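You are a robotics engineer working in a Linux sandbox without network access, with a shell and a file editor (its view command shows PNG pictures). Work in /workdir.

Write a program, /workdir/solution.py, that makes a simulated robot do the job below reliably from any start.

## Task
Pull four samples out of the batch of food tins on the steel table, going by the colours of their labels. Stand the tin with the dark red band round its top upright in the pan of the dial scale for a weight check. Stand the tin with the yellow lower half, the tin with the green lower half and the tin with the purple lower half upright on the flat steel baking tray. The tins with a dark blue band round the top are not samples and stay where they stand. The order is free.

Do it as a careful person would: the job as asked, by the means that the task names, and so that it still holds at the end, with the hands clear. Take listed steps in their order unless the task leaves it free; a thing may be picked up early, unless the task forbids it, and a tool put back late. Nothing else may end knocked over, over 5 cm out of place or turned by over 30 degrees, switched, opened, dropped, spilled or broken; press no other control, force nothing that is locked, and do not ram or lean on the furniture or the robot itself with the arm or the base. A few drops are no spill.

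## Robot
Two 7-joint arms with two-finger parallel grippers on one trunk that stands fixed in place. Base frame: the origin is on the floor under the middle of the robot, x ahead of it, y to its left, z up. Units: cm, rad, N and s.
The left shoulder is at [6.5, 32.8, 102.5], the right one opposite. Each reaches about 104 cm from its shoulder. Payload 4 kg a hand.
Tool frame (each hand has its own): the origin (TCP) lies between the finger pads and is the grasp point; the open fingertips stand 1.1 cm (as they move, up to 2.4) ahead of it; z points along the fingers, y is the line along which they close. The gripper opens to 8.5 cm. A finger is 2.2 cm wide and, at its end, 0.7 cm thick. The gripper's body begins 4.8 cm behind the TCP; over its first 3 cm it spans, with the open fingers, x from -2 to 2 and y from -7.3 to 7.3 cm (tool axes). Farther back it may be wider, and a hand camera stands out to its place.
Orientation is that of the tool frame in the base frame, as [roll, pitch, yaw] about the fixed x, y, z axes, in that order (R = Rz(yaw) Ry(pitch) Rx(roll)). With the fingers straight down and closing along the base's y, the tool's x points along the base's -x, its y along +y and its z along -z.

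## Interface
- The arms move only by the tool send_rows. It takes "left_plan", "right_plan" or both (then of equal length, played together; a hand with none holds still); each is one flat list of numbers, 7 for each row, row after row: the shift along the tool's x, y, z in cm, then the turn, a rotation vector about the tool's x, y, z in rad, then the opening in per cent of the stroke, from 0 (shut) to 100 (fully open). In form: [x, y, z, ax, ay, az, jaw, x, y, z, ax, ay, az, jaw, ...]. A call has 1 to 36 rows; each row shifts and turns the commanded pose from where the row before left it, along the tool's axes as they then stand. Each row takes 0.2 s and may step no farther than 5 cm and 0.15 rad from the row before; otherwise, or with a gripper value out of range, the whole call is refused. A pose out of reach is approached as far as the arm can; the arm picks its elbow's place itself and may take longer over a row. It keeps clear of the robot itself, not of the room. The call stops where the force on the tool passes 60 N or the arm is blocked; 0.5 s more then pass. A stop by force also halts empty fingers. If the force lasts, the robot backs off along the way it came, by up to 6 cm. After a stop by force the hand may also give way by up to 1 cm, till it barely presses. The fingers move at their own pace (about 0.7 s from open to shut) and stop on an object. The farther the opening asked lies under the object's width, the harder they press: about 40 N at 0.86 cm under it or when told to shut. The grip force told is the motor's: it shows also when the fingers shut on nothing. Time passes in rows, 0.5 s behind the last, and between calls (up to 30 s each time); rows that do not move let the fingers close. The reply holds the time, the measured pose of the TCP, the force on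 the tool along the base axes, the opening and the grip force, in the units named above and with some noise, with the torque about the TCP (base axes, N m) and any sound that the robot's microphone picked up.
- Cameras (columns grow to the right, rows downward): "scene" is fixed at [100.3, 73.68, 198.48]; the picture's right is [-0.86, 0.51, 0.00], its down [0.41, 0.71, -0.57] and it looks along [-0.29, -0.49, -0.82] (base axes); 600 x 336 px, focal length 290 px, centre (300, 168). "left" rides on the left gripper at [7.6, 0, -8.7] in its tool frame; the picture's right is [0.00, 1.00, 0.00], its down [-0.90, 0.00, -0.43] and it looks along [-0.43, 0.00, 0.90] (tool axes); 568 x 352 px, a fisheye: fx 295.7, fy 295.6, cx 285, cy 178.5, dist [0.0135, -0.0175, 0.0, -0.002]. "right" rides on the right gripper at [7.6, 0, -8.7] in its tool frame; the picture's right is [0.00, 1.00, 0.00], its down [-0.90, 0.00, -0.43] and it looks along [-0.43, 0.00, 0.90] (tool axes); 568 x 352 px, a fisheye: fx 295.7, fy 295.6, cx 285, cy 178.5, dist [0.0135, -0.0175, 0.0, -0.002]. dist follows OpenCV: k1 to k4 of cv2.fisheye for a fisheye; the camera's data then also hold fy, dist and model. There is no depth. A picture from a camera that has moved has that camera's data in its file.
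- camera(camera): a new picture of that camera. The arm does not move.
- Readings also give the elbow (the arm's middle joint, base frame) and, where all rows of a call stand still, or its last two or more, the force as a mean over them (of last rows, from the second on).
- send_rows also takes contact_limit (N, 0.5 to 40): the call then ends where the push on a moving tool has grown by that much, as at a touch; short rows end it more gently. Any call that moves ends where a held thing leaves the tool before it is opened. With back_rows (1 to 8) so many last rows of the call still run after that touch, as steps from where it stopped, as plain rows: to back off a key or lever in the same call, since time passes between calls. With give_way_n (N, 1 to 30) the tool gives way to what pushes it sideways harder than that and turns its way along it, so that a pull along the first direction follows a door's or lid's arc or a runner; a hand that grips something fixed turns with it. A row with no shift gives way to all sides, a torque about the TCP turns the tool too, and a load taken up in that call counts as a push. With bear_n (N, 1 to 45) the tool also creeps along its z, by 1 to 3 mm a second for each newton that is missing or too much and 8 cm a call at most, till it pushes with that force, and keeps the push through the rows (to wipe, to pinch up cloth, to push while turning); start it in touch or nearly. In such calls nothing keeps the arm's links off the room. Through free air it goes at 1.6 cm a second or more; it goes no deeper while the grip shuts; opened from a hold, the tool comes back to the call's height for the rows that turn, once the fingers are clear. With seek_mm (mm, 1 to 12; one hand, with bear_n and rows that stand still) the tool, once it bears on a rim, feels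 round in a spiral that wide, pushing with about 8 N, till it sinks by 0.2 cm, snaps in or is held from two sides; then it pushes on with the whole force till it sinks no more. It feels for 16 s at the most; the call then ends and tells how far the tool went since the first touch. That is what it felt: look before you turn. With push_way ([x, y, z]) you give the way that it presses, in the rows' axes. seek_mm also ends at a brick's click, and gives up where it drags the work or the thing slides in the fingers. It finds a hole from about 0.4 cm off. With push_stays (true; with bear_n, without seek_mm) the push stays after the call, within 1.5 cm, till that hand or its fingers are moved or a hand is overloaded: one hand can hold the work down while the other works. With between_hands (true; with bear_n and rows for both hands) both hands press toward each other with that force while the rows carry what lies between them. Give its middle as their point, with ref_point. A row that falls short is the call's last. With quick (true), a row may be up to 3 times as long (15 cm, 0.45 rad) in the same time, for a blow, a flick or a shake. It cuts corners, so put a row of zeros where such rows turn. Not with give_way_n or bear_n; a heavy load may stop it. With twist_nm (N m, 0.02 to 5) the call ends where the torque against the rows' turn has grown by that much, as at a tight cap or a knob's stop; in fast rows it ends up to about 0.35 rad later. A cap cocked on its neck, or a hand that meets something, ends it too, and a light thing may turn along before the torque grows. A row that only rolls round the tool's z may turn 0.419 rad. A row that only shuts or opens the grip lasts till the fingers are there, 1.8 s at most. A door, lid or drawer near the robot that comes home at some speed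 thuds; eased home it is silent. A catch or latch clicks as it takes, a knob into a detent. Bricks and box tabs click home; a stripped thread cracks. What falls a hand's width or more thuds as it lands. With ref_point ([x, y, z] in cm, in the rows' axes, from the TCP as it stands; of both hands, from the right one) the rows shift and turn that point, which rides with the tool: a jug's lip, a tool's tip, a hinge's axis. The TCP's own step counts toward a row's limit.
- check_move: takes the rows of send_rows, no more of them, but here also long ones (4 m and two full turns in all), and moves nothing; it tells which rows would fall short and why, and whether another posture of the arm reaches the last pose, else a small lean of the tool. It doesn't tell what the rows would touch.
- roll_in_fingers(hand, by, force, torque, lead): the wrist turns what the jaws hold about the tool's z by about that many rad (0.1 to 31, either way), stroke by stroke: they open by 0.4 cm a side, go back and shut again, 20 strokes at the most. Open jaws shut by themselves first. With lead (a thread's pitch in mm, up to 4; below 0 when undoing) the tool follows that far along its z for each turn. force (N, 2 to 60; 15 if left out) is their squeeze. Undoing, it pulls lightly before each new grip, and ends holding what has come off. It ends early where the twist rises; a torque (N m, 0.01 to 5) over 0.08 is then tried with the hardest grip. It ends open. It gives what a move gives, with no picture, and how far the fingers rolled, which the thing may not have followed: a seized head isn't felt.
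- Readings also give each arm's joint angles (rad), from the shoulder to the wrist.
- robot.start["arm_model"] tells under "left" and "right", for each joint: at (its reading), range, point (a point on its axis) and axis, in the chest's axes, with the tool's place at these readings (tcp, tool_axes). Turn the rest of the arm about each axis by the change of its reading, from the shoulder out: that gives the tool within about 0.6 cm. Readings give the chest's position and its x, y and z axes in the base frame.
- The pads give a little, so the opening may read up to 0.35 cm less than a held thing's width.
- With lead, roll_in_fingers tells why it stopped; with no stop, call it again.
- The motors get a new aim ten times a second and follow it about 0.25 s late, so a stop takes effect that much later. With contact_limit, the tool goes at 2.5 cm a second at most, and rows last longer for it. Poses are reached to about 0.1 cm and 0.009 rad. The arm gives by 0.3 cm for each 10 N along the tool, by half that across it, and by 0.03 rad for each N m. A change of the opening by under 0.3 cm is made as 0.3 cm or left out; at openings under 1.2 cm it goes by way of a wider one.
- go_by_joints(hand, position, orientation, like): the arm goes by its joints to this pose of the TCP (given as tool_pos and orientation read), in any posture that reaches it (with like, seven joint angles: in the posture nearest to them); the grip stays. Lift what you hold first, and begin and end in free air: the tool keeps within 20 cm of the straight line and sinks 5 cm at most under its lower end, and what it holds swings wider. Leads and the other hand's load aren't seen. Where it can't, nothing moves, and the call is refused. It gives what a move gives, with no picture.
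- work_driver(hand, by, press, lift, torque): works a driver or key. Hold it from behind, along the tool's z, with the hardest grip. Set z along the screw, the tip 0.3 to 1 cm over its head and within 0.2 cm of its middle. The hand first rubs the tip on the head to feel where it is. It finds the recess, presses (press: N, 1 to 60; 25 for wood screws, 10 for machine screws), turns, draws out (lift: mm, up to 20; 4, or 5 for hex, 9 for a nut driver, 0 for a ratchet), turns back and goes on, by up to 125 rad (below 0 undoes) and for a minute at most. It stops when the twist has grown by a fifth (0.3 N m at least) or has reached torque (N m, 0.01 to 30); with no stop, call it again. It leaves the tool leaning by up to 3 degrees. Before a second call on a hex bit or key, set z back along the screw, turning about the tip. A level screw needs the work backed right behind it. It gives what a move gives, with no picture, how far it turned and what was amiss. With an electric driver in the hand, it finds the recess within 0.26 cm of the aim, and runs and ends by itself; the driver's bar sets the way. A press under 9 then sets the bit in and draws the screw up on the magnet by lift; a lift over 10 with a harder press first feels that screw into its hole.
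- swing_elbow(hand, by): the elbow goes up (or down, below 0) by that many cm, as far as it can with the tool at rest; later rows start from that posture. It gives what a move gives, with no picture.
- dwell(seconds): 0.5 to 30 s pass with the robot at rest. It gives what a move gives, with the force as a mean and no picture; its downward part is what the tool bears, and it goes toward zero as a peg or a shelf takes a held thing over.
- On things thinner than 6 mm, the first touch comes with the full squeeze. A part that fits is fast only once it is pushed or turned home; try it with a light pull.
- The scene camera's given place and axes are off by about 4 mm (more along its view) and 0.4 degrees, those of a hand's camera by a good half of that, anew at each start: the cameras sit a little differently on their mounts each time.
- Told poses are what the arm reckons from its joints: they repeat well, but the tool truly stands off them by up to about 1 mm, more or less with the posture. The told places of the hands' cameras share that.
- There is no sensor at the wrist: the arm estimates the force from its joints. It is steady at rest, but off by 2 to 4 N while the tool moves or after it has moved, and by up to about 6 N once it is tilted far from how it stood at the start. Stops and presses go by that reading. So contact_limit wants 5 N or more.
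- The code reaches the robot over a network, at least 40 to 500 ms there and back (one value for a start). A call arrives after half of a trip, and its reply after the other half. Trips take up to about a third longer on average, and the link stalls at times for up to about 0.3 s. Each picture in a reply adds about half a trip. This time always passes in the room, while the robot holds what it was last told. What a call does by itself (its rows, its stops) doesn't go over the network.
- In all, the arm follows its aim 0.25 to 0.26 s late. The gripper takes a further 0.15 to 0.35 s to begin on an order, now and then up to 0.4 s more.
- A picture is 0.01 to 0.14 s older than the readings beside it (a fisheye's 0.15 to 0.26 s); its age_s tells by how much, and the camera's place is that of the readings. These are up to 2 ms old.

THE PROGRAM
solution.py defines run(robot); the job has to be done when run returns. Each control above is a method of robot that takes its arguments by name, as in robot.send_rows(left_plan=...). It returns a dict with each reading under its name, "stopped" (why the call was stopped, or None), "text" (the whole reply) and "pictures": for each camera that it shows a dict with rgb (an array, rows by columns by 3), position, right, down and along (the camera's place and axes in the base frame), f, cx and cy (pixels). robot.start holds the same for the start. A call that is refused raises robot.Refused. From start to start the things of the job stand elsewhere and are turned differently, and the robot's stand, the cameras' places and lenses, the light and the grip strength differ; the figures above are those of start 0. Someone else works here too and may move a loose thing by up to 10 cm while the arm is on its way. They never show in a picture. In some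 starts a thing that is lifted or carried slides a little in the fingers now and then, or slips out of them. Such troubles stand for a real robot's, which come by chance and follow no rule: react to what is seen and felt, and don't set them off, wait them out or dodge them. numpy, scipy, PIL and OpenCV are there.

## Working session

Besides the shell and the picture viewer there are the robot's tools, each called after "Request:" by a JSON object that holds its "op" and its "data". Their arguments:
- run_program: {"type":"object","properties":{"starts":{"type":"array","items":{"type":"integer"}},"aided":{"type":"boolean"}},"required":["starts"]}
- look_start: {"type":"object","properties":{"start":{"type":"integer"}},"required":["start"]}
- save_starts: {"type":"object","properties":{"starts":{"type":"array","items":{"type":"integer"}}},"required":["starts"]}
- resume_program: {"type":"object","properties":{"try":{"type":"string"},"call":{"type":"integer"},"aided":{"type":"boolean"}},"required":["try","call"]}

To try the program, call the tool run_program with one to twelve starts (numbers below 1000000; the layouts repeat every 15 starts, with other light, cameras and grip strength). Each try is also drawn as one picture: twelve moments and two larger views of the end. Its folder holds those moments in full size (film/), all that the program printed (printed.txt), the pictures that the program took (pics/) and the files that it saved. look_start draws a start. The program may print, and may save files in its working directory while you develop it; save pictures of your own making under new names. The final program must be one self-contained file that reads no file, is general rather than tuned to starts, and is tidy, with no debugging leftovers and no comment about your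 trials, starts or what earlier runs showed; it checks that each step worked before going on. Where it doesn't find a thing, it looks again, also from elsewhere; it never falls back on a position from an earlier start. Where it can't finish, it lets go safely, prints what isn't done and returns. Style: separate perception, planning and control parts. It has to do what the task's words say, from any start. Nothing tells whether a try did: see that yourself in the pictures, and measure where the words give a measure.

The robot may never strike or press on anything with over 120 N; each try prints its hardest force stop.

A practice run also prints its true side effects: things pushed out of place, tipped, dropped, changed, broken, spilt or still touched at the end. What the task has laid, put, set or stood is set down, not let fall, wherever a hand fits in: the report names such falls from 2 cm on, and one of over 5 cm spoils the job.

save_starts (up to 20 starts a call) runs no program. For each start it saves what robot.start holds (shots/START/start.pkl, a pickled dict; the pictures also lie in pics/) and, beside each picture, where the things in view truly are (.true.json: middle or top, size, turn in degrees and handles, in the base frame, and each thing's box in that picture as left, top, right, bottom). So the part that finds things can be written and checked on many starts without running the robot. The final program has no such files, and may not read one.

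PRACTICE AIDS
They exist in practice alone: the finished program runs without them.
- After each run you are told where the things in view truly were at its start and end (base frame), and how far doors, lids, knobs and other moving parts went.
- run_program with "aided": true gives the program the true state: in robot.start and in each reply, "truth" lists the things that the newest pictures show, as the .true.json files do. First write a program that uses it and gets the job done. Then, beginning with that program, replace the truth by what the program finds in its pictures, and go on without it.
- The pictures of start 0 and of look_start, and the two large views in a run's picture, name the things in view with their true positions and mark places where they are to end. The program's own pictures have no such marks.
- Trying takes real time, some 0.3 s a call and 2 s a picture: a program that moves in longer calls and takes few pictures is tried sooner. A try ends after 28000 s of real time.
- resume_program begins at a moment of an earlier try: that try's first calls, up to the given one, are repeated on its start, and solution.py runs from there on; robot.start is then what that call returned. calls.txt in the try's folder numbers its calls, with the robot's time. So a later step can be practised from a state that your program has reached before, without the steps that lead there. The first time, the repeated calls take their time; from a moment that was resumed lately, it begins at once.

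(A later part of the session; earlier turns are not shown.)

```bash
cd /workdir && ls runs/004_start0 runs/004_start0/* && cat runs/004_start0/calls.txt | cut -c1-200 && head -c 5500 runs/004_start0/printed.txt | tail -c 4200
```

```text
runs/004_start0/calls.txt
runs/004_start0/film.png
runs/004_start0/printed.txt
runs/004_start0/solution.py

runs/004_start0:
calls.txt
film
film.png
pics
printed.txt
solution.py

runs/004_start0/film:
00_0s.png
01_0s.png
02_6s.png
03_6s.png
04_12s.png
05_12s.png
06_19s.png
07_19s.png
08_22s.png
09_22s.png
10_22s.png
11_22s.png

runs/004_start0/pics:
000_left.json
000_left.png
000_right.json
000_right.png
000_scene.json
000_scene.png
007_left.json
007_left.png
009_left.json
009_left.png
012_left.json
012_left.png
014_left.json
014_left.png
016_right.json
016_right.png
019_right.json
019_right.png
021_right.json
021_right.png
023_right.json
023_right.png
024_scene.json
024_scene.png
1 0.0 s check_move
2 0.1 s check_move
3 0.1 s check_move
4 5.9 s send_rows
5 7.8 s send_rows
6 7.9 s camera
7 9.5 s send_rows
8 9.6 s camera
9 11.7 s send_rows
10 11.8 s camera
11 13.2 s send_rows
12 13.4 s camera
13 15.8 s send_rows
14 15.8 s camera
15 18.6 s send_rows
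16 18.6 s camera
17 20.4 s send_rows
18 20.5 s camera
19 21.9 s send_rows
20 22.0 s camera
21 22.1 s camera
], 'size': [7.4, 7.4, 11.0], 'yaw': -114.0, 'tilt': 0, 'foot_top_z': [90.0, 101.0]}, {'name': 'scale pan', 'top': [83.7, -11.3, 112.8], 'size': [12.2, 12.2], 'yaw': 135.0}, {'name': 'sweetcorn tin', 'centre': [60.8, 18.8, 95.5], 'size': [7.4, 7.4, 11.0], 'yaw': -40.0, 'tilt': 0, 'foot_top_z': [90.0, 101.0]}, {'name': 'baking tray', 'top': [87.6, 42.5, 90.4], 'size': [35.4, 25.4], 'yaw': 47.0}, {'name': 'garden peas tin', 'centre': [43.9, 8.6, 95.5], 'size': [7.4, 7.4, 11.0], 'yaw': 60.0, 'tilt': 0, 'foot_top_z': [90.0, 101.0]}, {'name': 'black cherries tin', 'centre': [57.9, -5.0, 95.5], 'size': [7.4, 7.4, 11.0], 'yaw': -4.0, 'tilt': 0, 'foot_top_z': [90.0, 101.0]}, {'name': 'coconut milk tin', 'centre': [58.7, -20.5, 95.5], 'size': [7.4, 7.4, 11.0], 'yaw': 135.0, 'tilt': 0, 'foot_top_z': [90.0, 101.0]}, {'name': 'coconut milk tin', 'centre': [49.5, -11.3, 95.5], 'size': [7.4, 7.4, 11.0], 'yaw': 135.0, 'tilt': 0, 'foot_top_z': [90.0, 101.0]}, {'name': 'coconut milk tin', 'centre': [40.3, -2.1, 95.5], 'size': [7.4, 7.4, 11.0], 'yaw': 135.0, 'tilt': 0, 'foot_top_z': [90.0, 101.0]}], 'pictures': {}}
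{'stopped': None, 'text': 'left hand would fall short: row 2 (row 2: joint 6, 7 at its end (1 is at the shoulder); short by 42.8 cm and 0.0 rad; no clear posture reaches the last pose from here)', 'left hand would fall short': 'row 2 (row 2: joint 6, 7 at its end (1 is at the shoulder); short by 42.8 cm and 0.0 rad; no clear posture reaches the last pose from here)', 'truth': [{'name': 'peach halves tin', 'centre': [71.2, 10.7, 95.5], 'size': [7.4, 7.4, 11.0], 'yaw': -114.0, 'tilt': 0, 'foot_top_z': [90.0, 101.0]}, {'name': 'scale pan', 'top': [83.7, -11.3, 112.8], 'size': [12.2, 12.2], 'yaw': 135.0}, {'name': 'sweetcorn tin', 'centre': [60.8, 18.8, 95.5], 'size': [7.4, 7.4, 11.0], 'yaw': -40.0, 'tilt': 0, 'foot_top_z': [90.0, 101.0]}, {'name': 'baking tray', 'top': [87.6, 42.5, 90.4], 'size': [35.4, 25.4], 'yaw': 47.0}, {'name': 'garden peas tin', 'centre': [43.9, 8.6, 95.5], 'size': [7.4, 7.4, 11.0], 'yaw': 60.0, 'tilt': 0, 'foot_top_z': [90.0, 101.0]}, {'name': 'black cherries tin', 'centre': [57.9, -5.0, 95.5], 'size': [7.4, 7.4, 11.0], 'yaw': -4.0, 'tilt': 0, 'foot_top_z': [90.0, 101.0]}, {'name': 'coconut milk tin', 'centre': [58.7, -20.5, 95.5], 'size': [7.4, 7.4, 11.0], 'yaw': 135.0, 'tilt': 0, 'foot_top_z': [90.0, 101.0]}, {'name': 'coconut milk tin', 'centre': [49.5, -11.3, 95.5], 'size': [7.4, 7.4, 11.0], 'yaw': 135.0, 'tilt': 0, 'foot_top_z': [90.0, 101.0]}, {'name': 'coconut milk tin', 'centre': [40.3, -2.1, 95.5], 'size': [7.4, 7.4, 11.0], 'yaw': 135.0, 'tilt': 0, 'foot_top_z': [90.0, 101.0]}], 'pictures': {}}
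{'stopped': None, 'text': 'left hand would fall short: row 2 (row 2: joint 6, 7 at its end (1 is at the shoulder); short by 0.1 cm and 2.391 rad; another posture of the arm reaches the last pose)', 'left hand would fall short': 'row 2 (row 2: joint 6, 7 at its end (1 is at the shoulder); short by 0.1 cm and 2.391 rad; another posture of the arm reaches the last pose)', 'truth': [{'name': 'peach halves tin', 'centre': [71.2, 10.7, 95.5], 'size': [7.4, 7.4, 11.0], 'yaw': -114.0, 'tilt': 0, 'foot_top_z': [90.0, 101.0]}, {'name': 'scale pan', 'top': [83.7, -11.3, 112.8], 'size': [12.2, 12.2], 'yaw': 135.0}, {'name': 'sweetcorn tin', 'centre': [60.8, 18.8, 95.5], 'size': [7.4, 7.4, 11.0], 'yaw': -40.0, 'tilt': 0, 'foot_top_z': [90.0, 101.0]}, {'name': 'baking tray', 'top': [87.6, 42.5, 90.4], 'size': [35.4, 25.4], 'yaw': 47.0}, {'name': 'garden peas tin', 'centre': [43.9, 8.6, 95.5], 'size': [7.4, 7.4, 11.0], 'yaw': 60.0, 'tilt': 0, 'foot_top_z': [90.0, 101.0]}, {'name': 'black cherries tin', 'centre': [57.9, -5.0, 95.5], 'size': [7.4, 7.4, 11.0], 'yaw': -4.0, 'tilt': 0, 'foot_top_z': [90.0, 101.0]}, {'name': 'coconut milk tin', 'centre': [58.7, -20.5, 95.5], 'size': [7.4, 7.4, 11.0], 'yaw': 135.0, 'tilt': 0, 'foot_top_z': [90.0, 101.0]}, {'name': 'coconut milk tin', 'centre': [49.5, -11.3, 95.5], 'size': [7.4, 7.4, 11.0], 'yaw': 135.0, 'tilt': 0, 'foot_top_z': [90.0, 101.0]}, {'name': 'coconut milk tin', 'centre': [40.3, -2.1, 95.5], 'size': [7.4, 7.4, 11.0], 'yaw': 135.0, 'tilt': 0, 'foot_top_z': [90.0, 101.0]}], 
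```

View /workdir/runs/004_start0/film.png

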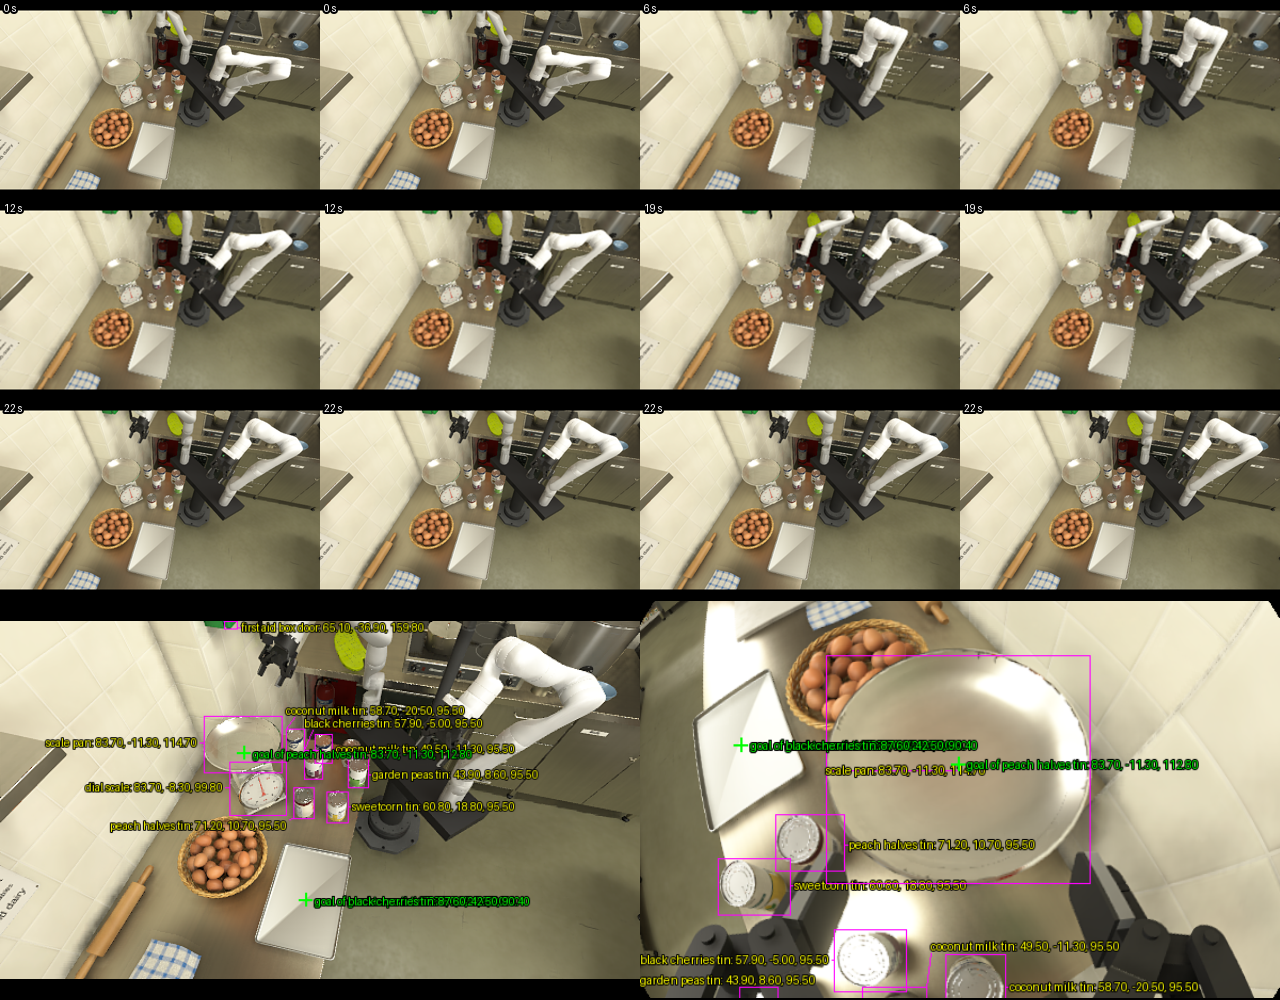

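```bash
cd /workdir && python3 -c "
import cv2,numpy as np,glob
f=sorted(glob.glob('runs/004_start0/pics/0*_[lr]*.png'))[2:]
ims=[cv2.imread(x) for x in f]
cv2.imwrite('dev/a.png',np.vstack([np.hstack(ims[j:j+2]) for j in range(0,8,2)]))
"; cat runs/004_start0/pics/009_left.json; grep -n "would\|^{'stopped" runs/004_start0/printed.txt | cut -c1-150
```

```text
{"position": [46.14, 11.38, 136.37], "right": [-0.4818, -0.8763, -0.0022], "down": [-0.866, 0.4765, -0.1516], "along": [0.1339, -0.0712, -0.9885], "f": 295.7, "cx": 285.0, "cy": 178.5, "fy": 295.6, "dist": [0.0135, -0.0175, 0.0, -0.002], "model": "fisheye", "age_s": 0.236}2:{'stopped': None, 'text': 'every row is in reach', 'every row is in reach': '', 'truth': [{'name': 'peach halves tin', 'centre': [71.2, 10.7, 95.5],
3:{'stopped': None, 'text': 'left hand would fall short: row 2 (row 2: joint 6, 7 at its end (1 is at the shoulder); short by 42.8 cm and 0.0 rad; no 
4:{'stopped': None, 'text': 'left hand would fall short: row 2 (row 2: joint 6, 7 at its end (1 is at the shoulder); short by 0.1 cm and 2.391 rad; an
```

View /workdir/dev/a.png

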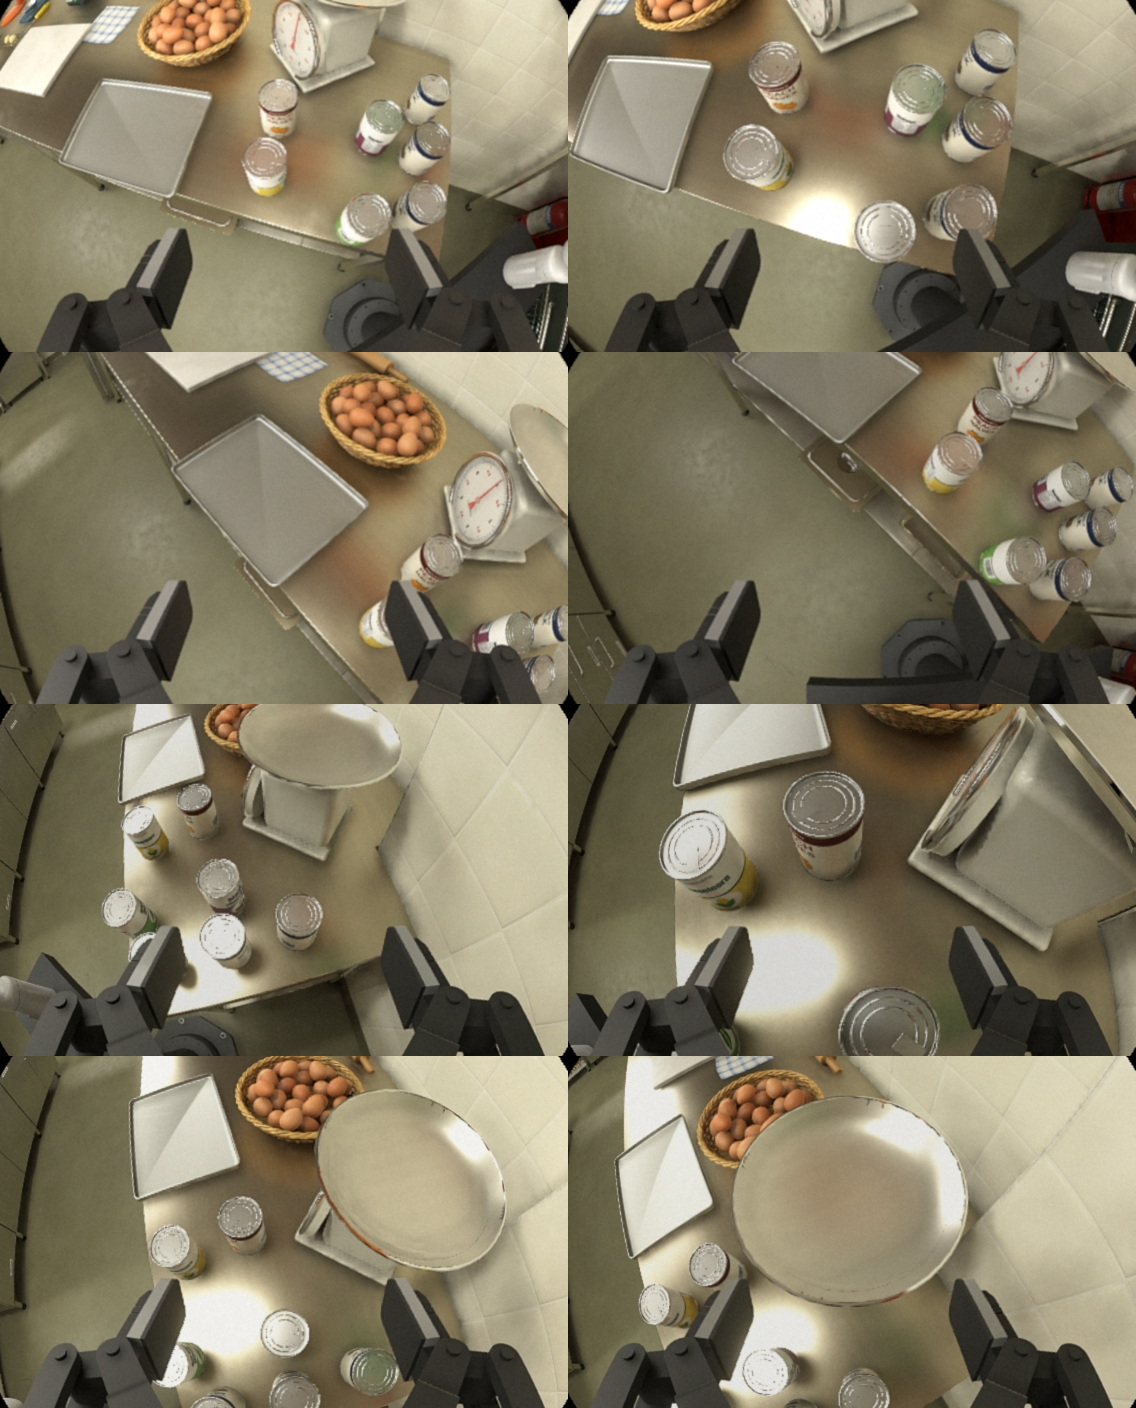

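```bash
cd /workdir && python3 -c "
import cv2,numpy as np
ims=[cv2.imread(f'shots/{i}/pics/000_scene.png') for i in (10,15,19,25)]
cv2.imwrite('dev/a.png',np.vstack([np.hstack(ims[j:j+2]) for j in range(0,4,2)]))
import json,glob
seen={}
for i in range(60):
    t=json.load(open(f'shots/{i}/pics/000_scene.true.json'))['things']
    pan=[x for x in t if x['name']=='scale pan'][0]
    a=np.radians(180-pan['yaw']%360); R=np.array([[np.cos(a),-np.sin(a)],[np.sin(a),np.cos(a)]])
    for c in ('scene','left','right'):
        for x in json.load(open(f'shots/{i}/pics/000_{c}.true.json'))['things']:
            if x['name'] not in seen and 'egg'!=x['name']:
                seen[x['name']]=1
                p=np.array(x.get('centre',x.get('top')))
                print(x, 'T:',(R@(p[:2]-pan['top'][:2])).round(1))
"
```

```text
{'name': 'peach halves tin', 'centre': [71.2, 10.7, 95.5], 'size': [7.4, 7.4, 11.0], 'yaw': -114.0, 'tilt': 0, 'foot_top_z': [90.0, 101.0], 'box': [275, 156, 294, 185]} T: [-24.4   6.7]
{'name': 'scale pan', 'top': [83.7, -11.3, 112.8], 'size': [12.2, 12.2], 'yaw': 135.0} T: [0. 0.]
{'name': 'sweetcorn tin', 'centre': [60.8, 18.8, 95.5], 'size': [7.4, 7.4, 11.0], 'yaw': -40.0, 'tilt': 0, 'foot_top_z': [90.0, 101.0], 'box': [306, 160, 326, 189]} T: [-37.5   5.1]
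{'name': 'baking tray', 'top': [87.6, 42.5, 90.4], 'size': [35.4, 25.4], 'yaw': 47.0} T: [-35.3  40.8]
{'name': 'garden peas tin', 'centre': [43.9, 8.6, 95.5], 'size': [7.4, 7.4, 11.0], 'yaw': 60.0, 'tilt': 0, 'foot_top_z': [90.0, 101.0], 'box': [326, 128, 345, 156]} T: [-42.2 -14.1]
{'name': 'black cherries tin', 'centre': [57.9, -5.0, 95.5], 'size': [7.4, 7.4, 11.0], 'yaw': -4.0, 'tilt': 0, 'foot_top_z': [90.0, 101.0], 'box': [285, 121, 302, 148]} T: [-22.7 -13.8]
{'name': 'coconut milk tin', 'centre': [58.7, -20.5, 95.5], 'size': [7.4, 7.4, 11.0], 'yaw': 135.0, 'tilt': 0, 'foot_top_z': [90.0, 101.0], 'box': [268, 101, 285, 128]} T: [-11.2 -24.2]
{'name': 'dial scale cradle', 'centre': [80.2, -14.8, 112.0], 'moves': 'slides', 'axis': [0.0, 0.0, -1.0], 'now': -0.0, 'shut_open': [-0.2, 1.6]} T: [0. 0.]
{'name': 'dial scale', 'centre': [80.2, -11.8, 99.8], 'size': [18.8, 21.0, 19.5], 'yaw': -180.0, 'tilt': 0, 'foot_top_z': [90.0, 109.5], 'box': [213, 148, 275, 219]} T: [-2.1  2.1]
{'name': 'dial scale needle', 'centre': [80.2, -3.5, 100.7], 'moves': 'turns', 'axis': [0.0, -0.99, -0.14], 'pivot': [80.2, -3.6, 100.0], 'now': -0.0, 'shut_open': [-60.0, 380.0], 'box': [242, 170, 248, 199]} T: [-8.  8.]
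{'name': 'induction hob front left knob', 'centre': [8.6, -50.5, 96.5], 'handles': [[8.6, -49.6, 96.5]], 'moves': 'turns', 'axis': [0.0, -1.0, 0.0], 'pivot': [8.6, -51.8, 96.5], 'now': 0.0, 'shut_open': [0.0, 170.0]} T: [-58.6 -96.7]
```

View /workdir/dev/a.png

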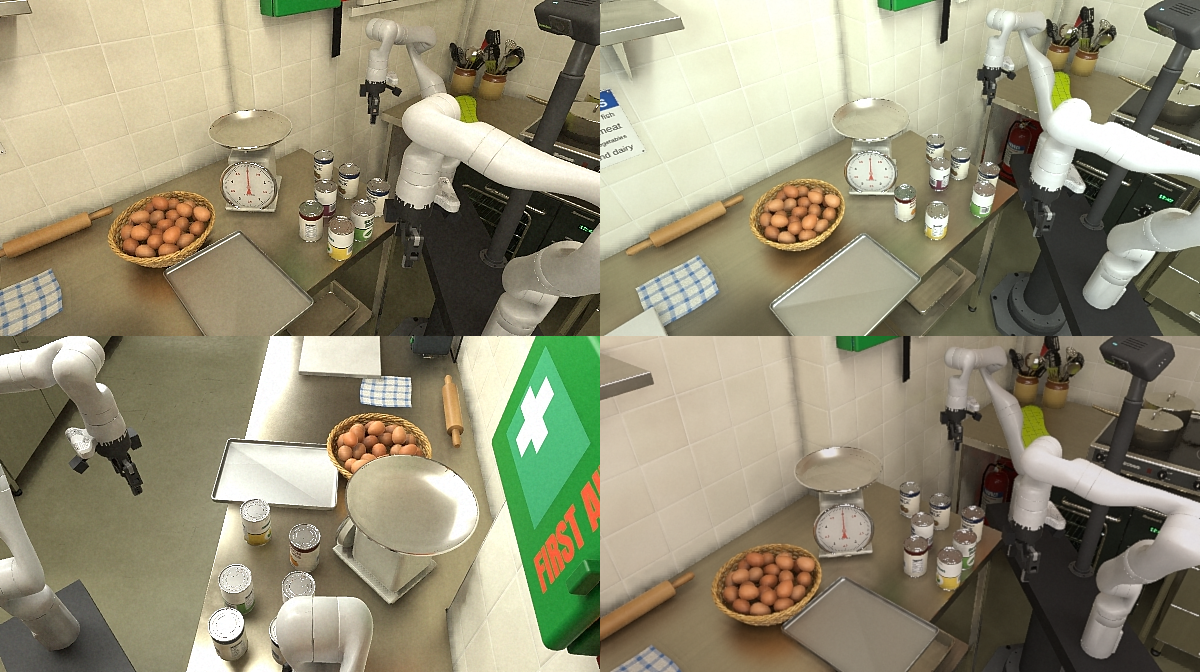

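```bash
cd /workdir && python3 -c "
import cv2,numpy as np,pickle
rowsL=[]
for i in range(0,24):
    s=pickle.load(open(f'shots/{i}/start.pkl','rb'))
    print(i,s['left_joint angles'],s['right_joint angles'])
    rowsL.append(s['pictures']['left']['rgb'][200:,120:450,::-1])
cv2.imwrite('dev/a.png',np.vstack([np.hstack(rowsL[j:j+4]) for j in range(0,24,4)]))
"
```

```text
0 [1.881, -0.553, 1.18, 1.62, 0.515, 1.73, 2.468] [2.009, -0.7, 1.077, 1.62, 0.628, 1.841, 2.283]
1 [-1.915, -0.379, -1.34, 1.569, -0.37, 1.656, -2.58] [0.684, 0.435, 1.162, 1.258, -0.401, 1.689, -2.751]
2 [1.897, -0.572, 1.168, 1.62, 0.531, 1.742, 2.443] [0.682, 0.436, 1.162, 1.258, -0.401, 1.689, -2.749]
3 [1.937, -0.618, 1.134, 1.62, 0.567, 1.777, 2.386] [2.007, -0.698, 1.075, 1.618, 0.628, 1.841, 2.283]
4 [-1.916, -0.379, -1.339, 1.569, -0.37, 1.658, -2.581] [0.681, 0.436, 1.162, 1.258, -0.401, 1.689, -2.751]
5 [1.881, -0.553, 1.178, 1.62, 0.515, 1.73, 2.468] [2.007, -0.698, 1.075, 1.618, 0.628, 1.843, 2.283]
6 [-1.169, 0.534, -1.855, 1.569, 0.518, 1.717, 2.494] [0.682, 0.436, 1.162, 1.257, -0.401, 1.689, -2.751]
7 [-1.89, -0.332, -1.379, 1.567, -0.328, 1.634, -2.642] [1.965, -0.651, 1.112, 1.62, 0.592, 1.803, 2.346]
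8 [-1.717, 0.087, -0.497, 1.51, 0.042, 1.553, -1.923] [-1.915, -0.384, -1.332, 1.567, -0.375, 1.66, -2.574]
9 [-1.916, -0.384, -1.333, 1.567, -0.374, 1.662, -2.576] [-1.909, -0.375, -1.339, 1.569, -0.367, 1.656, -2.587]
10 [1.937, -0.618, 1.134, 1.62, 0.567, 1.777, 2.386] [2.009, -0.698, 1.077, 1.62, 0.628, 1.841, 2.281]
11 [1.937, -0.618, 1.133, 1.62, 0.569, 1.778, 2.386] [2.007, -0.698, 1.075, 1.618, 0.628, 1.841, 2.281]
12 [-1.168, 0.534, -1.855, 1.567, 0.513, 1.716, 2.492] [0.682, 0.436, 1.162, 1.258, -0.401, 1.691, -2.749]
13 [1.936, -0.618, 1.134, 1.62, 0.567, 1.777, 2.386] [2.007, -0.7, 1.075, 1.62, 0.627, 1.843, 2.283]
14 [1.881, -0.555, 1.18, 1.621, 0.515, 1.731, 2.468] [2.007, -0.698, 1.075, 1.618, 0.628, 1.841, 2.283]
15 [1.881, -0.553, 1.18, 1.62, 0.515, 1.73, 2.468] [2.007, -0.698, 1.075, 1.618, 0.628, 1.841, 2.283]
16 [-1.169, 0.534, -1.857, 1.569, 0.517, 1.717, 2.494] [0.682, 0.435, 1.162, 1.258, -0.401, 1.689, -2.749]
17 [-1.911, -0.377, -1.339, 1.569, -0.368, 1.656, -2.587] [0.684, 0.436, 1.162, 1.257, -0.401, 1.689, -2.751]
18 [1.852, -0.517, 1.204, 1.621, 0.485, 1.705, 2.515] [2.007, -0.698, 1.075, 1.618, 0.628, 1.841, 2.283]
19 [1.936, -0.618, 1.134, 1.62, 0.567, 1.777, 2.386] [2.007, -0.698, 1.075, 1.618, 0.628, 1.841, 2.283]
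20 [-1.171, 0.532, -1.855, 1.567, 0.517, 1.714, 2.496] [0.684, 0.433, 1.164, 1.26, -0.401, 1.688, -2.747]
21 [-1.916, -0.379, -1.339, 1.569, -0.372, 1.658, -2.581] [0.684, 0.436, 1.162, 1.257, -0.401, 1.691, -2.749]
22 [-1.911, -0.375, -1.339, 1.569, -0.367, 1.656, -2.587] [0.682, 0.436, 1.162, 1.258, -0.401, 1.689, -2.749]
23 [1.904, -0.579, 1.162, 1.62, 0.536, 1.747, 2.435] [-1.916, -0.386, -1.332, 1.569, -0.375, 1.66, -2.576]
```

View /workdir/dev/a.png

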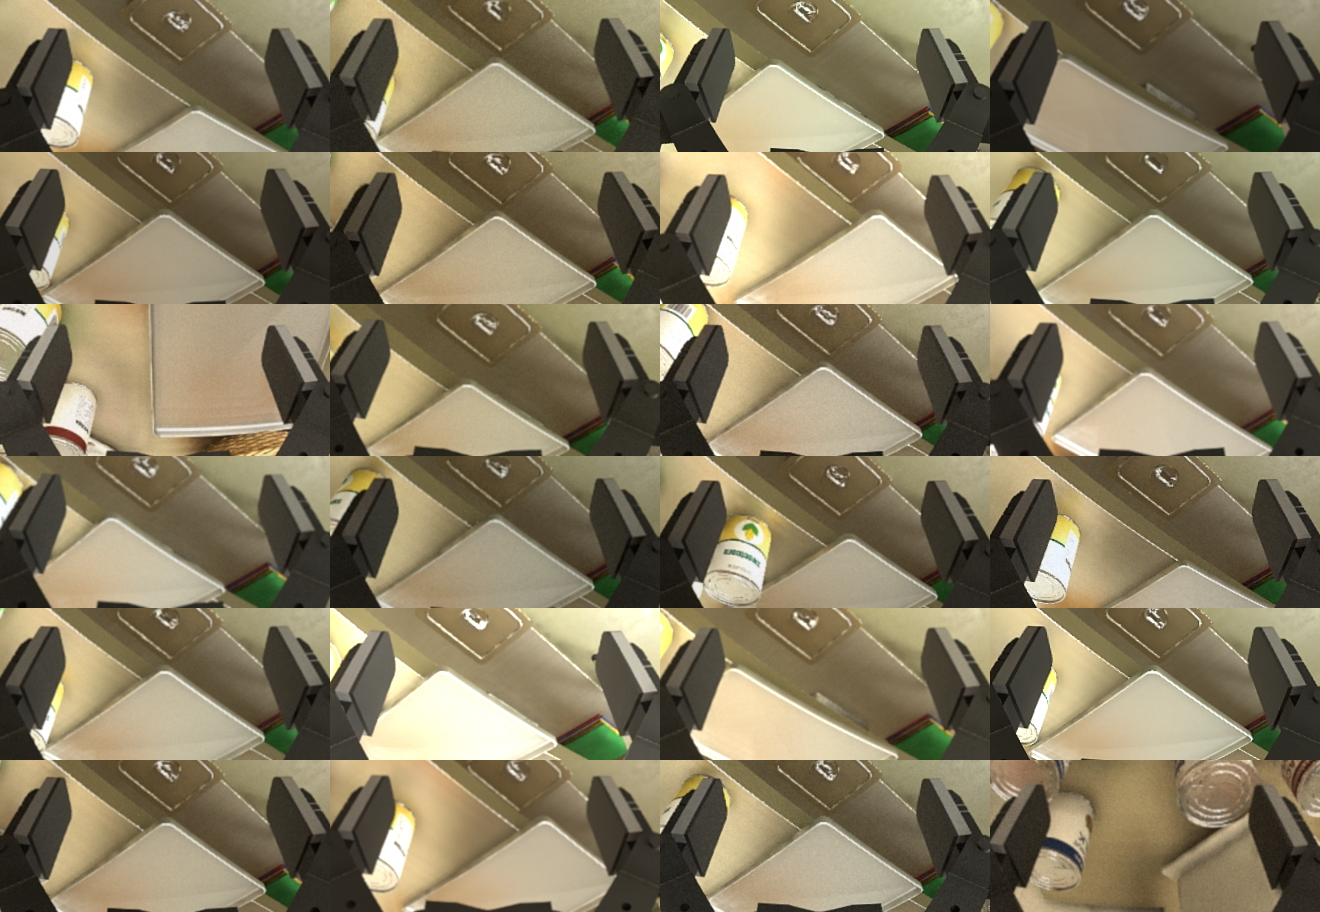

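```bash
cd /workdir && python3 -c "
import cv2,numpy as np,pickle
from scipy.spatial.transform import Rotation as Rot
np.set_printoptions(precision=3,suppress=True,linewidth=200)
for i in range(0,24,2):
    s=pickle.load(open(f'shots/{i}/start.pkl','rb'))
    h='left'
    R=Rot.from_euler('xyz',s[h+'_orientation']).as_matrix(); p=s['pictures'][h]
    print(i,R.T@(p['position']-s[h+'_tool_pos']),R.T@p['along'],R.T@p['right'],p['cx'],p['cy'],s['left_elbow'],s['right_elbow'])
s=pickle.load(open(f'shots/20/start.pkl','rb'))
cv2.imwrite('dev/a.png',cv2.resize(s['pictures']['left']['rgb'][190:,:,::-1],None,fx=2,fy=2,interpolation=cv2.INTER_CUBIC))
"
```

```text
0 [ 7.57  0.05 -8.67] [-0.431  0.001  0.902] [ 0.     1.    -0.001] 285.0 178.5 [13.49, 53.31, 138.62] [18.1, -56.8, 134.99]
2 [ 7.52  -0.035 -8.59 ] [-0.432 -0.001  0.902] [-0.001  1.     0.001] 285.0 178.5 [14.0, 53.79, 138.2] [20.81, -22.21, 140.39]
4 [ 7.6    0.021 -8.67 ] [-0.429  0.     0.903] [-0.     1.    -0.001] 285.0 178.5 [10.51, 17.5, 141.31] [20.8, -22.2, 140.41]
6 [ 7.62  -0.031 -8.69 ] [-0.43   0.001  0.903] [ 0.001  1.    -0.   ] 285.0 178.5 [12.9, 52.81, 139.0] [20.81, -22.2, 140.41]
8 [ 7.56  -0.024 -8.68 ] [-0.43  -0.     0.903] [-0.  1.  0.] 285.0 178.5 [4.89, 36.2, 144.4] [10.5, -17.31, 141.29]
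10 [ 7.6    0.037 -8.68 ] [-0.431 -0.002  0.902] [-0.001  1.     0.002] 285.0 178.5 [15.41, 55.0, 137.1] [18.1, -56.7, 135.09]
12 [ 7.51  -0.058 -8.68 ] [-0.43   0.001  0.903] [ 0.001  1.    -0.   ] 285.0 178.5 [12.91, 52.72, 138.99] [20.78, -22.2, 140.41]
14 [ 7.587 -0.013 -8.705] [-0.43  -0.001  0.903] [-0.002  1.     0.   ] 285.0 178.5 [13.51, 53.3, 138.6] [18.1, -56.79, 135.1]
16 [ 7.51  -0.018 -8.69 ] [-0.431  0.     0.902] [ 0.  1. -0.] 285.0 178.5 [12.89, 52.69, 139.01] [20.8, -22.2, 140.38]
18 [ 7.59   0.028 -8.71 ] [-0.43   0.001  0.903] [-0.004  1.    -0.002] 285.0 178.5 [12.5, 52.21, 139.4] [17.98, -56.78, 135.08]
20 [ 7.604  0.037 -8.663] [-0.43  -0.001  0.903] [0.    1.    0.002] 285.0 178.5 [12.8, 52.7, 139.09] [20.7, -22.21, 140.4]
22 [ 7.55   0.026 -8.69 ] [-0.431 -0.     0.902] [-0.001  1.     0.   ] 285.0 178.5 [10.39, 17.62, 141.41] [20.81, -22.18, 140.4]
```

View /workdir/dev/a.png

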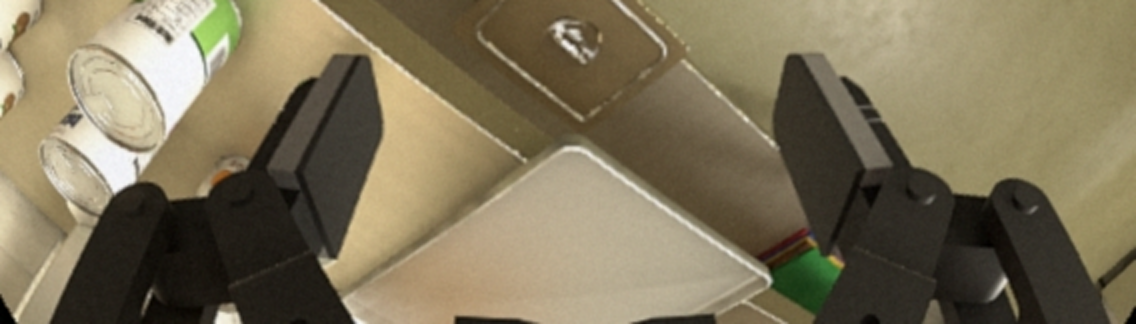

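```bash
cd /workdir && cat > solution.py <<'EOF'
import pickle, time
from collections import namedtuple
import numpy as np
from scipy.spatial.transform import Rotation

TABLE_Z = 90.0
TIN_R, TIN_H = 3.7, 11.0
PAN_R, PAN_RIM_Z, PAN_FLOOR_Z = 13.6, 117.0, 112.8
TRAY_HALF = np.array([17.7, 12.7]); TRAY_FLOOR_Z = 90.4
UP = np.array([0., 0., 1.])
GRIP_DEPTH = 2.7
Pose = namedtuple('Pose', 'at axes')
CAM_AT = np.array([7.6, 0, -8.7]); CAM_LEAN = 0.4454

def tool_axes(yaw, tilt):
    out = np.array([np.cos(yaw), np.sin(yaw), 0.])
    z = out*np.sin(tilt) - UP*np.cos(tilt); x = out*np.cos(tilt) + UP*np.sin(tilt)
    return np.column_stack([x, np.cross(z, x), z])

def raised(p, h): return Pose(p.at + UP*h, p.axes)
def bearing(v): return np.arctan2(v[1], v[0])

def spheres():
    s = []
    for a in (-1, 1):
        for b in (-1, 1):
            s += [(.6*a, 4.65*b, z, .65) for z in (.7, -.6, -1.9)]
            s += [(.7*a, 5.4*b, -3, .8), (.8*a, 6.5*b, -4, .9), (a, 6.3*b, -5.8, 1), (a, 6.3*b, -7.5, 1), (a, 3.5*b, -5.5, 1)]
    s += [(0, 0, -9.5, 3.9), (0, 0, -13, 4), (7.6, 0, -9.7, 3.2)] + [(0, 0, z, 5) for z in (-18, -23, -28, -33)]
    return np.array(s)
HAND = spheres()

def clearance(poses, obstacles, held=False):
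    pts = np.concatenate([p.at + HAND[:, :3] @ p.axes.T for p in poses]); r = np.tile(HAND[:, 3], len(poses))
    o = np.array(obstacles)
    side = np.linalg.norm(pts[:, None, :2] - o[:, :2], axis=2) - o[:, 2]
    over = pts[:, None, 2] - o[:, 3]
    d = np.where((side > 0) & (over > 0), np.hypot(side, over), np.maximum(side, over)) - r[:, None]
    c = d.min()
    if held:
        at = np.array([p.at for p in poses])
        side = np.linalg.norm(at[:, None, :2] - o[:, :2], axis=2) - o[:, 2] - TIN_R
        over = at[:, None, 2] - (TIN_H - GRIP_DEPTH) - o[:, 3]
        c = min(c, np.maximum(side, over).min())
    return c

def between(a, b, shares):
    turn = Rotation.from_matrix(a.axes.T @ b.axes).as_rotvec()
    return [Pose(a.at + s*(b.at - a.at), a.axes @ Rotation.from_rotvec(s*turn).as_matrix()) for s in shares]

def row(a, b, jaw):
    return [float(v) for v in (*(a.axes.T @ (b.at - a.at)), *Rotation.from_matrix(a.axes.T @ b.axes).as_rotvec(), jaw)]

class Dev:
    def __init__(s, robot):
        s.robot = robot; s.n = 0; s.truth = {}; s.r = robot.start; s.log = []
        s.note(robot.start, 'start')
    def note(s, r, tag):
        blue = [t for t in r.get('truth', []) if t['name'].startswith('coconut')]
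        for t in r.get('truth', []):
            if t['name'] == 'scale pan' and 'top' not in t or t['name'] == 'baking tray' and 'top' not in t: continue
            if not t['name'].startswith('coconut'): s.truth[t['name']] = t
        for t in blue:
            for k in range(3):
                o = s.truth.get('coconut%d' % k)
                if o is None or np.linalg.norm(np.subtract(o['centre'], t['centre'])) < 5:
                    s.truth['coconut%d' % k] = t; break
        if r['pictures']:
            s.log.append(dict(tag=tag, pictures=r['pictures'], truth=dict(s.truth), reading={k: v for k, v in s.r.items() if k not in ('pictures', 'truth', 'text')}))
    def look(s, cam, tag):
        s.note(s.robot.camera(camera=cam), tag)
    def save(s):
        pickle.dump(s.log, open('log.pkl', 'wb'))

class Arm:
    def __init__(s, dev, side):
        s.dev, s.robot, s.side, s.jaw = dev, dev.robot, side, 100
        m = s.robot.start['arm_model'][side]
        s.shoulder = np.array(m['point'][1]) + s.robot.start['chest position']
        s.roll_sign = np.sign(np.dot(m['axis'][6], m['tool_axes'][2]))
    @property
    def pose(s):
        r = s.dev.r
        return Pose(np.array(r[s.side+'_tool_pos']), Rotation.from_euler('xyz', r[s.side+'_orientation']).as_matrix())
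    def stretch(s, p):
        return np.linalg.norm(p.at - 31*p.axes[:, 2] - s.shoulder)
    def can(s, path):
        rows = []
        for a, b in zip([s.pose] + path, path): rows += row(a, b, s.jaw)
        t = s.robot.check_move(**{s.side+'_plan': rows})['text']
        if 'short' in t: print('   check', s.side, t)
        return 'short' not in t
    def send(s, rows, **kw):
        for i in range(0, len(rows), 36):
            r = s.robot.send_rows(**{s.side+'_plan': sum(rows[i:i+36], [])}, **kw)
            s.dev.r = r; s.dev.note(r, '')
            h = s.side
            print('  ', r['t'], h, r[h+'_tool_pos'], 'F', r[h+'_wrist_force'], 'T', r[h+'_torque'], 'w', r[h+'_width'], r[h+'_grasp_force'], 'q', r[h+'_joint angles'], 'e', r[h+'_elbow'], r['stopped'] or '', [k for k in r if 'sound' in k or 'heard' in k], r.get('sound', ''))
            if r['stopped']:
                print(r['text']); return r['stopped']
    def move(s, path, step=4., turn=.13, **kw):
        rows = []; last = s.pose
        for goal in path:
            ang = Rotation.from_matrix(last.axes.T @ goal.axes).magnitude()
            n = int(np.ceil(max(np.linalg.norm(goal.at - last.at)/step, ang/turn, 1e-6)))
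            w = np.r_[.33, .67, np.ones(n-1), .67, .33] if step > 1 else np.ones(n)
            for p in between(last, goal, np.cumsum(w)/w.sum()):
                rows.append(row(last, p, s.jaw)); last = p
        return s.send(rows, **kw)
    def grip(s, jaw):
        s.jaw = jaw
        return s.send([[0.]*6 + [jaw]])
    def ready(s):
        p = s.pose
        goal_at = np.array([36., s.shoulder[1]*1.05, 128.])
        j7 = s.dev.r[s.side+'_joint angles'][6]
        way = -np.sign(j7)*s.roll_sign
        half = Pose(goal_at, p.axes @ Rotation.from_rotvec([0, 0, way*np.pi/2]).as_matrix())
        path = [half, Pose(goal_at, tool_axes(0, .5))]
        s.home = path[-1]
        s.can(path); s.move(path)

def view_poses(arm, target, slant0, dist0):
    out = []
    for dy in np.radians([0, 20, -20, 40, -40, 60, -60]):
        for slant in np.radians([5, 15, 25, 35, 45]):
            for dist in (30, 37, 45, 53):
                yaw = bearing(target - arm.shoulder) + dy
                ax = tool_axes(yaw, slant + CAM_LEAN - .14)
                p = Pose(target - dist*tool_axes(yaw, slant)[:, 2] - ax @ CAM_AT, ax)
                wrist = p.at - 31*ax[:, 2] - arm.shoulder
                ahead = wrist[:2] @ (target - arm.shoulder)[:2]/np.linalg.norm((target - arm.shoulder)[:2])
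                if p.at[2] > 121 and 34 < arm.stretch(p) < 69 and ahead > 5:
                    out.append((abs(dy)*.7 + 2*abs(slant - slant0) + abs(dist - dist0)/30, p))
    return [p for _, p in sorted(out, key=lambda c: c[0])]

def stances(arm, at, tilt, obstacles, lift):
    out = []
    for dy in np.radians(np.arange(-60, 61, 10)):
        p = Pose(at, tool_axes(bearing(at - arm.shoulder) + dy, tilt))
        lo, hi = arm.stretch(p), arm.stretch(raised(p, lift))
        if lo < 30 or hi > 71.5: continue
        c = clearance([raised(p, h) for h in np.arange(0, lift + 1, 3)], obstacles)
        if c < .3: continue
        out.append((.5*dy**2 + .4*max(0, 2.5 - c)**2 + .03*max(0, hi - 66)**2 + .02*max(0, 38 - lo)**2, c, p))
    return sorted(out, key=lambda c: c[0])

def plan(arms, src, dst, obstacles, dst_obstacles):
    out = []
    for arm in arms:
        for tilt in np.radians(np.arange(20, 61, 5)):
            for carry_z in ([TABLE_Z + 5, TABLE_Z + 14.5] if dst[2] < 100 else [PAN_RIM_Z + 3.5]):
                a = stances(arm, np.r_[src, TABLE_Z + TIN_H - GRIP_DEPTH], tilt, obstacles, max(carry_z - TABLE_Z, 8))
                b = stances(arm, dst + UP*(TIN_H - GRIP_DEPTH), tilt, dst_obstacles, max(carry_z - dst[2], 7))
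                for ca, cla, pa in a[:3]:
                    for cb, clb, pb in b[:3]:
                        ua, ub = raised(pa, carry_z - TABLE_Z), raised(pb, carry_z - dst[2])
                        if clearance(between(ua, ub, np.linspace(0, 1, 25)[1:]), obstacles, True) < 1.5: continue
                        out.append((ca + cb + 2*(tilt - .5)**2 + carry_z/10, arm, pa, ua, ub, pb, (np.degrees(tilt), cla, clb, carry_z)))
    return sorted(out, key=lambda c: c[0])

def tray_spots(centre, yaw, taken, n, shoulder):
    R = np.array([[np.cos(yaw), -np.sin(yaw)], [np.sin(yaw), np.cos(yaw)]])
    g = np.array([(x, y) for x in np.linspace(-10.5, 10.5, 15) for y in np.linspace(-5.5, 5.5, 7)]) @ R.T + centre
    g = g[np.argsort(np.linalg.norm(g - shoulder[:2], axis=1))]
    out = []
    for p in g:
        if len(out) < n and all(np.linalg.norm(p - q) > 12 for q in list(taken) + out): out.append(p)
    return out[::-1]

def run(robot):
    dev = Dev(robot)
    try: job(dev)
    finally: dev.save()

def job(dev):
    arms = [Arm(dev, 'left'), Arm(dev, 'right')]
    T = dev.truth
    for a in arms: a.ready()
    dev.look('scene', 'ready')
    names = ['peach halves tin', 'sweetcorn tin', 'garden peas tin', 'black cherries tin']
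    tins = lambda: {k: np.array(v['centre']) for k, v in T.items() if k.endswith(' tin') or k.startswith('coconut')}
    def view(arm, target, slant, dist, tag):
        for p in view_poses(arm, target, slant, dist)[:4]:
            if arm.can([p]):
                arm.move([p]); dev.look(arm.side, tag); return
    mid = np.mean(list(tins().values()), axis=0)
    view(arms[1], mid, .6, 48, 'survey'); arms[1].move([arms[1].home])
    view(arms[0], np.array(T['baking tray']['top']), .4, 50, 'tray')
    view(arms[0], mid, .6, 45, 'survey')
    view(arms[0], mid, .2, 45, 'survey')
    active = arms[0]; placed = []
    for name in names:
        for attempt in range(4):
            if T[name].get('tilt', 0) > 10 or T[name]['centre'][2] < 90:
                print('LYING', T[name]); dev.look('scene', 'lying')
                view(active, np.array(T[name]['centre']), .2, 40, 'lying'); view(active, np.array(T[name]['centre']), .6, 40, 'lying'); break
            pan = np.array(T['scale pan']['top']); tray = T['baking tray']
            others = [(*c[:2], TIN_R, c[2] + 5.5) for k, c in tins().items() if k != name]
            scale = [(*pan[:2], 16.5, 110), (*pan[:2], 14, PAN_RIM_Z)]
            src = tins()[name][:2]
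            if name == names[0]: dst = pan; do = others
            else:
                dst = np.r_[tray_spots(np.array(tray['top'][:2]), np.radians(tray['yaw']), placed, 3 - len(placed), arms[0].shoulder)[0], TRAY_FLOOR_Z]; do = others + scale
            t0 = time.process_time()
            plans = plan(arms, src, dst, others + scale, do)
            print(name, attempt, src, dst, len(plans), time.process_time() - t0)
            for cost, arm, pa, ua, ub, pb, info in plans[:8]:
                if arm is not active:
                    active.move([raised(active.pose, max(0, 124 - active.pose.at[2])), active.home]); active = arm
                hover = raised(pa, 7.5)
                high = max(min(arm.pose.at[2], 124), 112)
                via = [raised(arm.pose, max(0, high - arm.pose.at[2])), raised(hover, high - hover.at[2]), hover]
                if clearance(between(via[0], hover, np.linspace(0, 1, 20)), others + scale) > 3: via.pop(1)
                if arm.can(via + [pa, ua, ub, pb]): break
            else:
                print('NO PLAN'); break
            print('  plan', arm.side, cost, info)
            arm.move(via); dev.look(arm.side, 'hover')
            if np.linalg.norm(tins()[name][:2] - src) > 1: print('MOVED', tins()[name]); continue
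            if arm.move([pa], step=.5, contact_limit=8): print('BLOCKED'); arm.move([hover]); continue
            arm.grip(0)
            stop = arm.move([ua], step=2.5)
            if not stop:
                dev.look(arm.side, 'lifted'); stop = arm.move([ub], step=3)
            if not stop:
                dev.look(arm.side, 'over'); print('  held', T[name])
                stop = arm.move([raised(pb, 3)], step=2)
            if stop or dev.r[arm.side + '_width'] < 6:
                print('LOST', stop); arm.grip(100); arm.move([raised(arm.pose, 10)])
                dev.look('scene', 'lost'); dev.look(arm.side, 'lost'); print(T[name]); continue
            arm.move([raised(pb, -1.5)], step=.25, contact_limit=7)
            arm.grip(100)
            arm.move([raised(pb, 7.5)], step=2); dev.look(arm.side, 'placed'); print('  placed', T[name])
            if name != names[0]: placed.append(dst[:2])
            break
    active.move([raised(active.pose, max(0, 112 - active.pose.at[2])), active.home])
    dev.look('scene', 'end')
EOF
```

```text
(no output)
```

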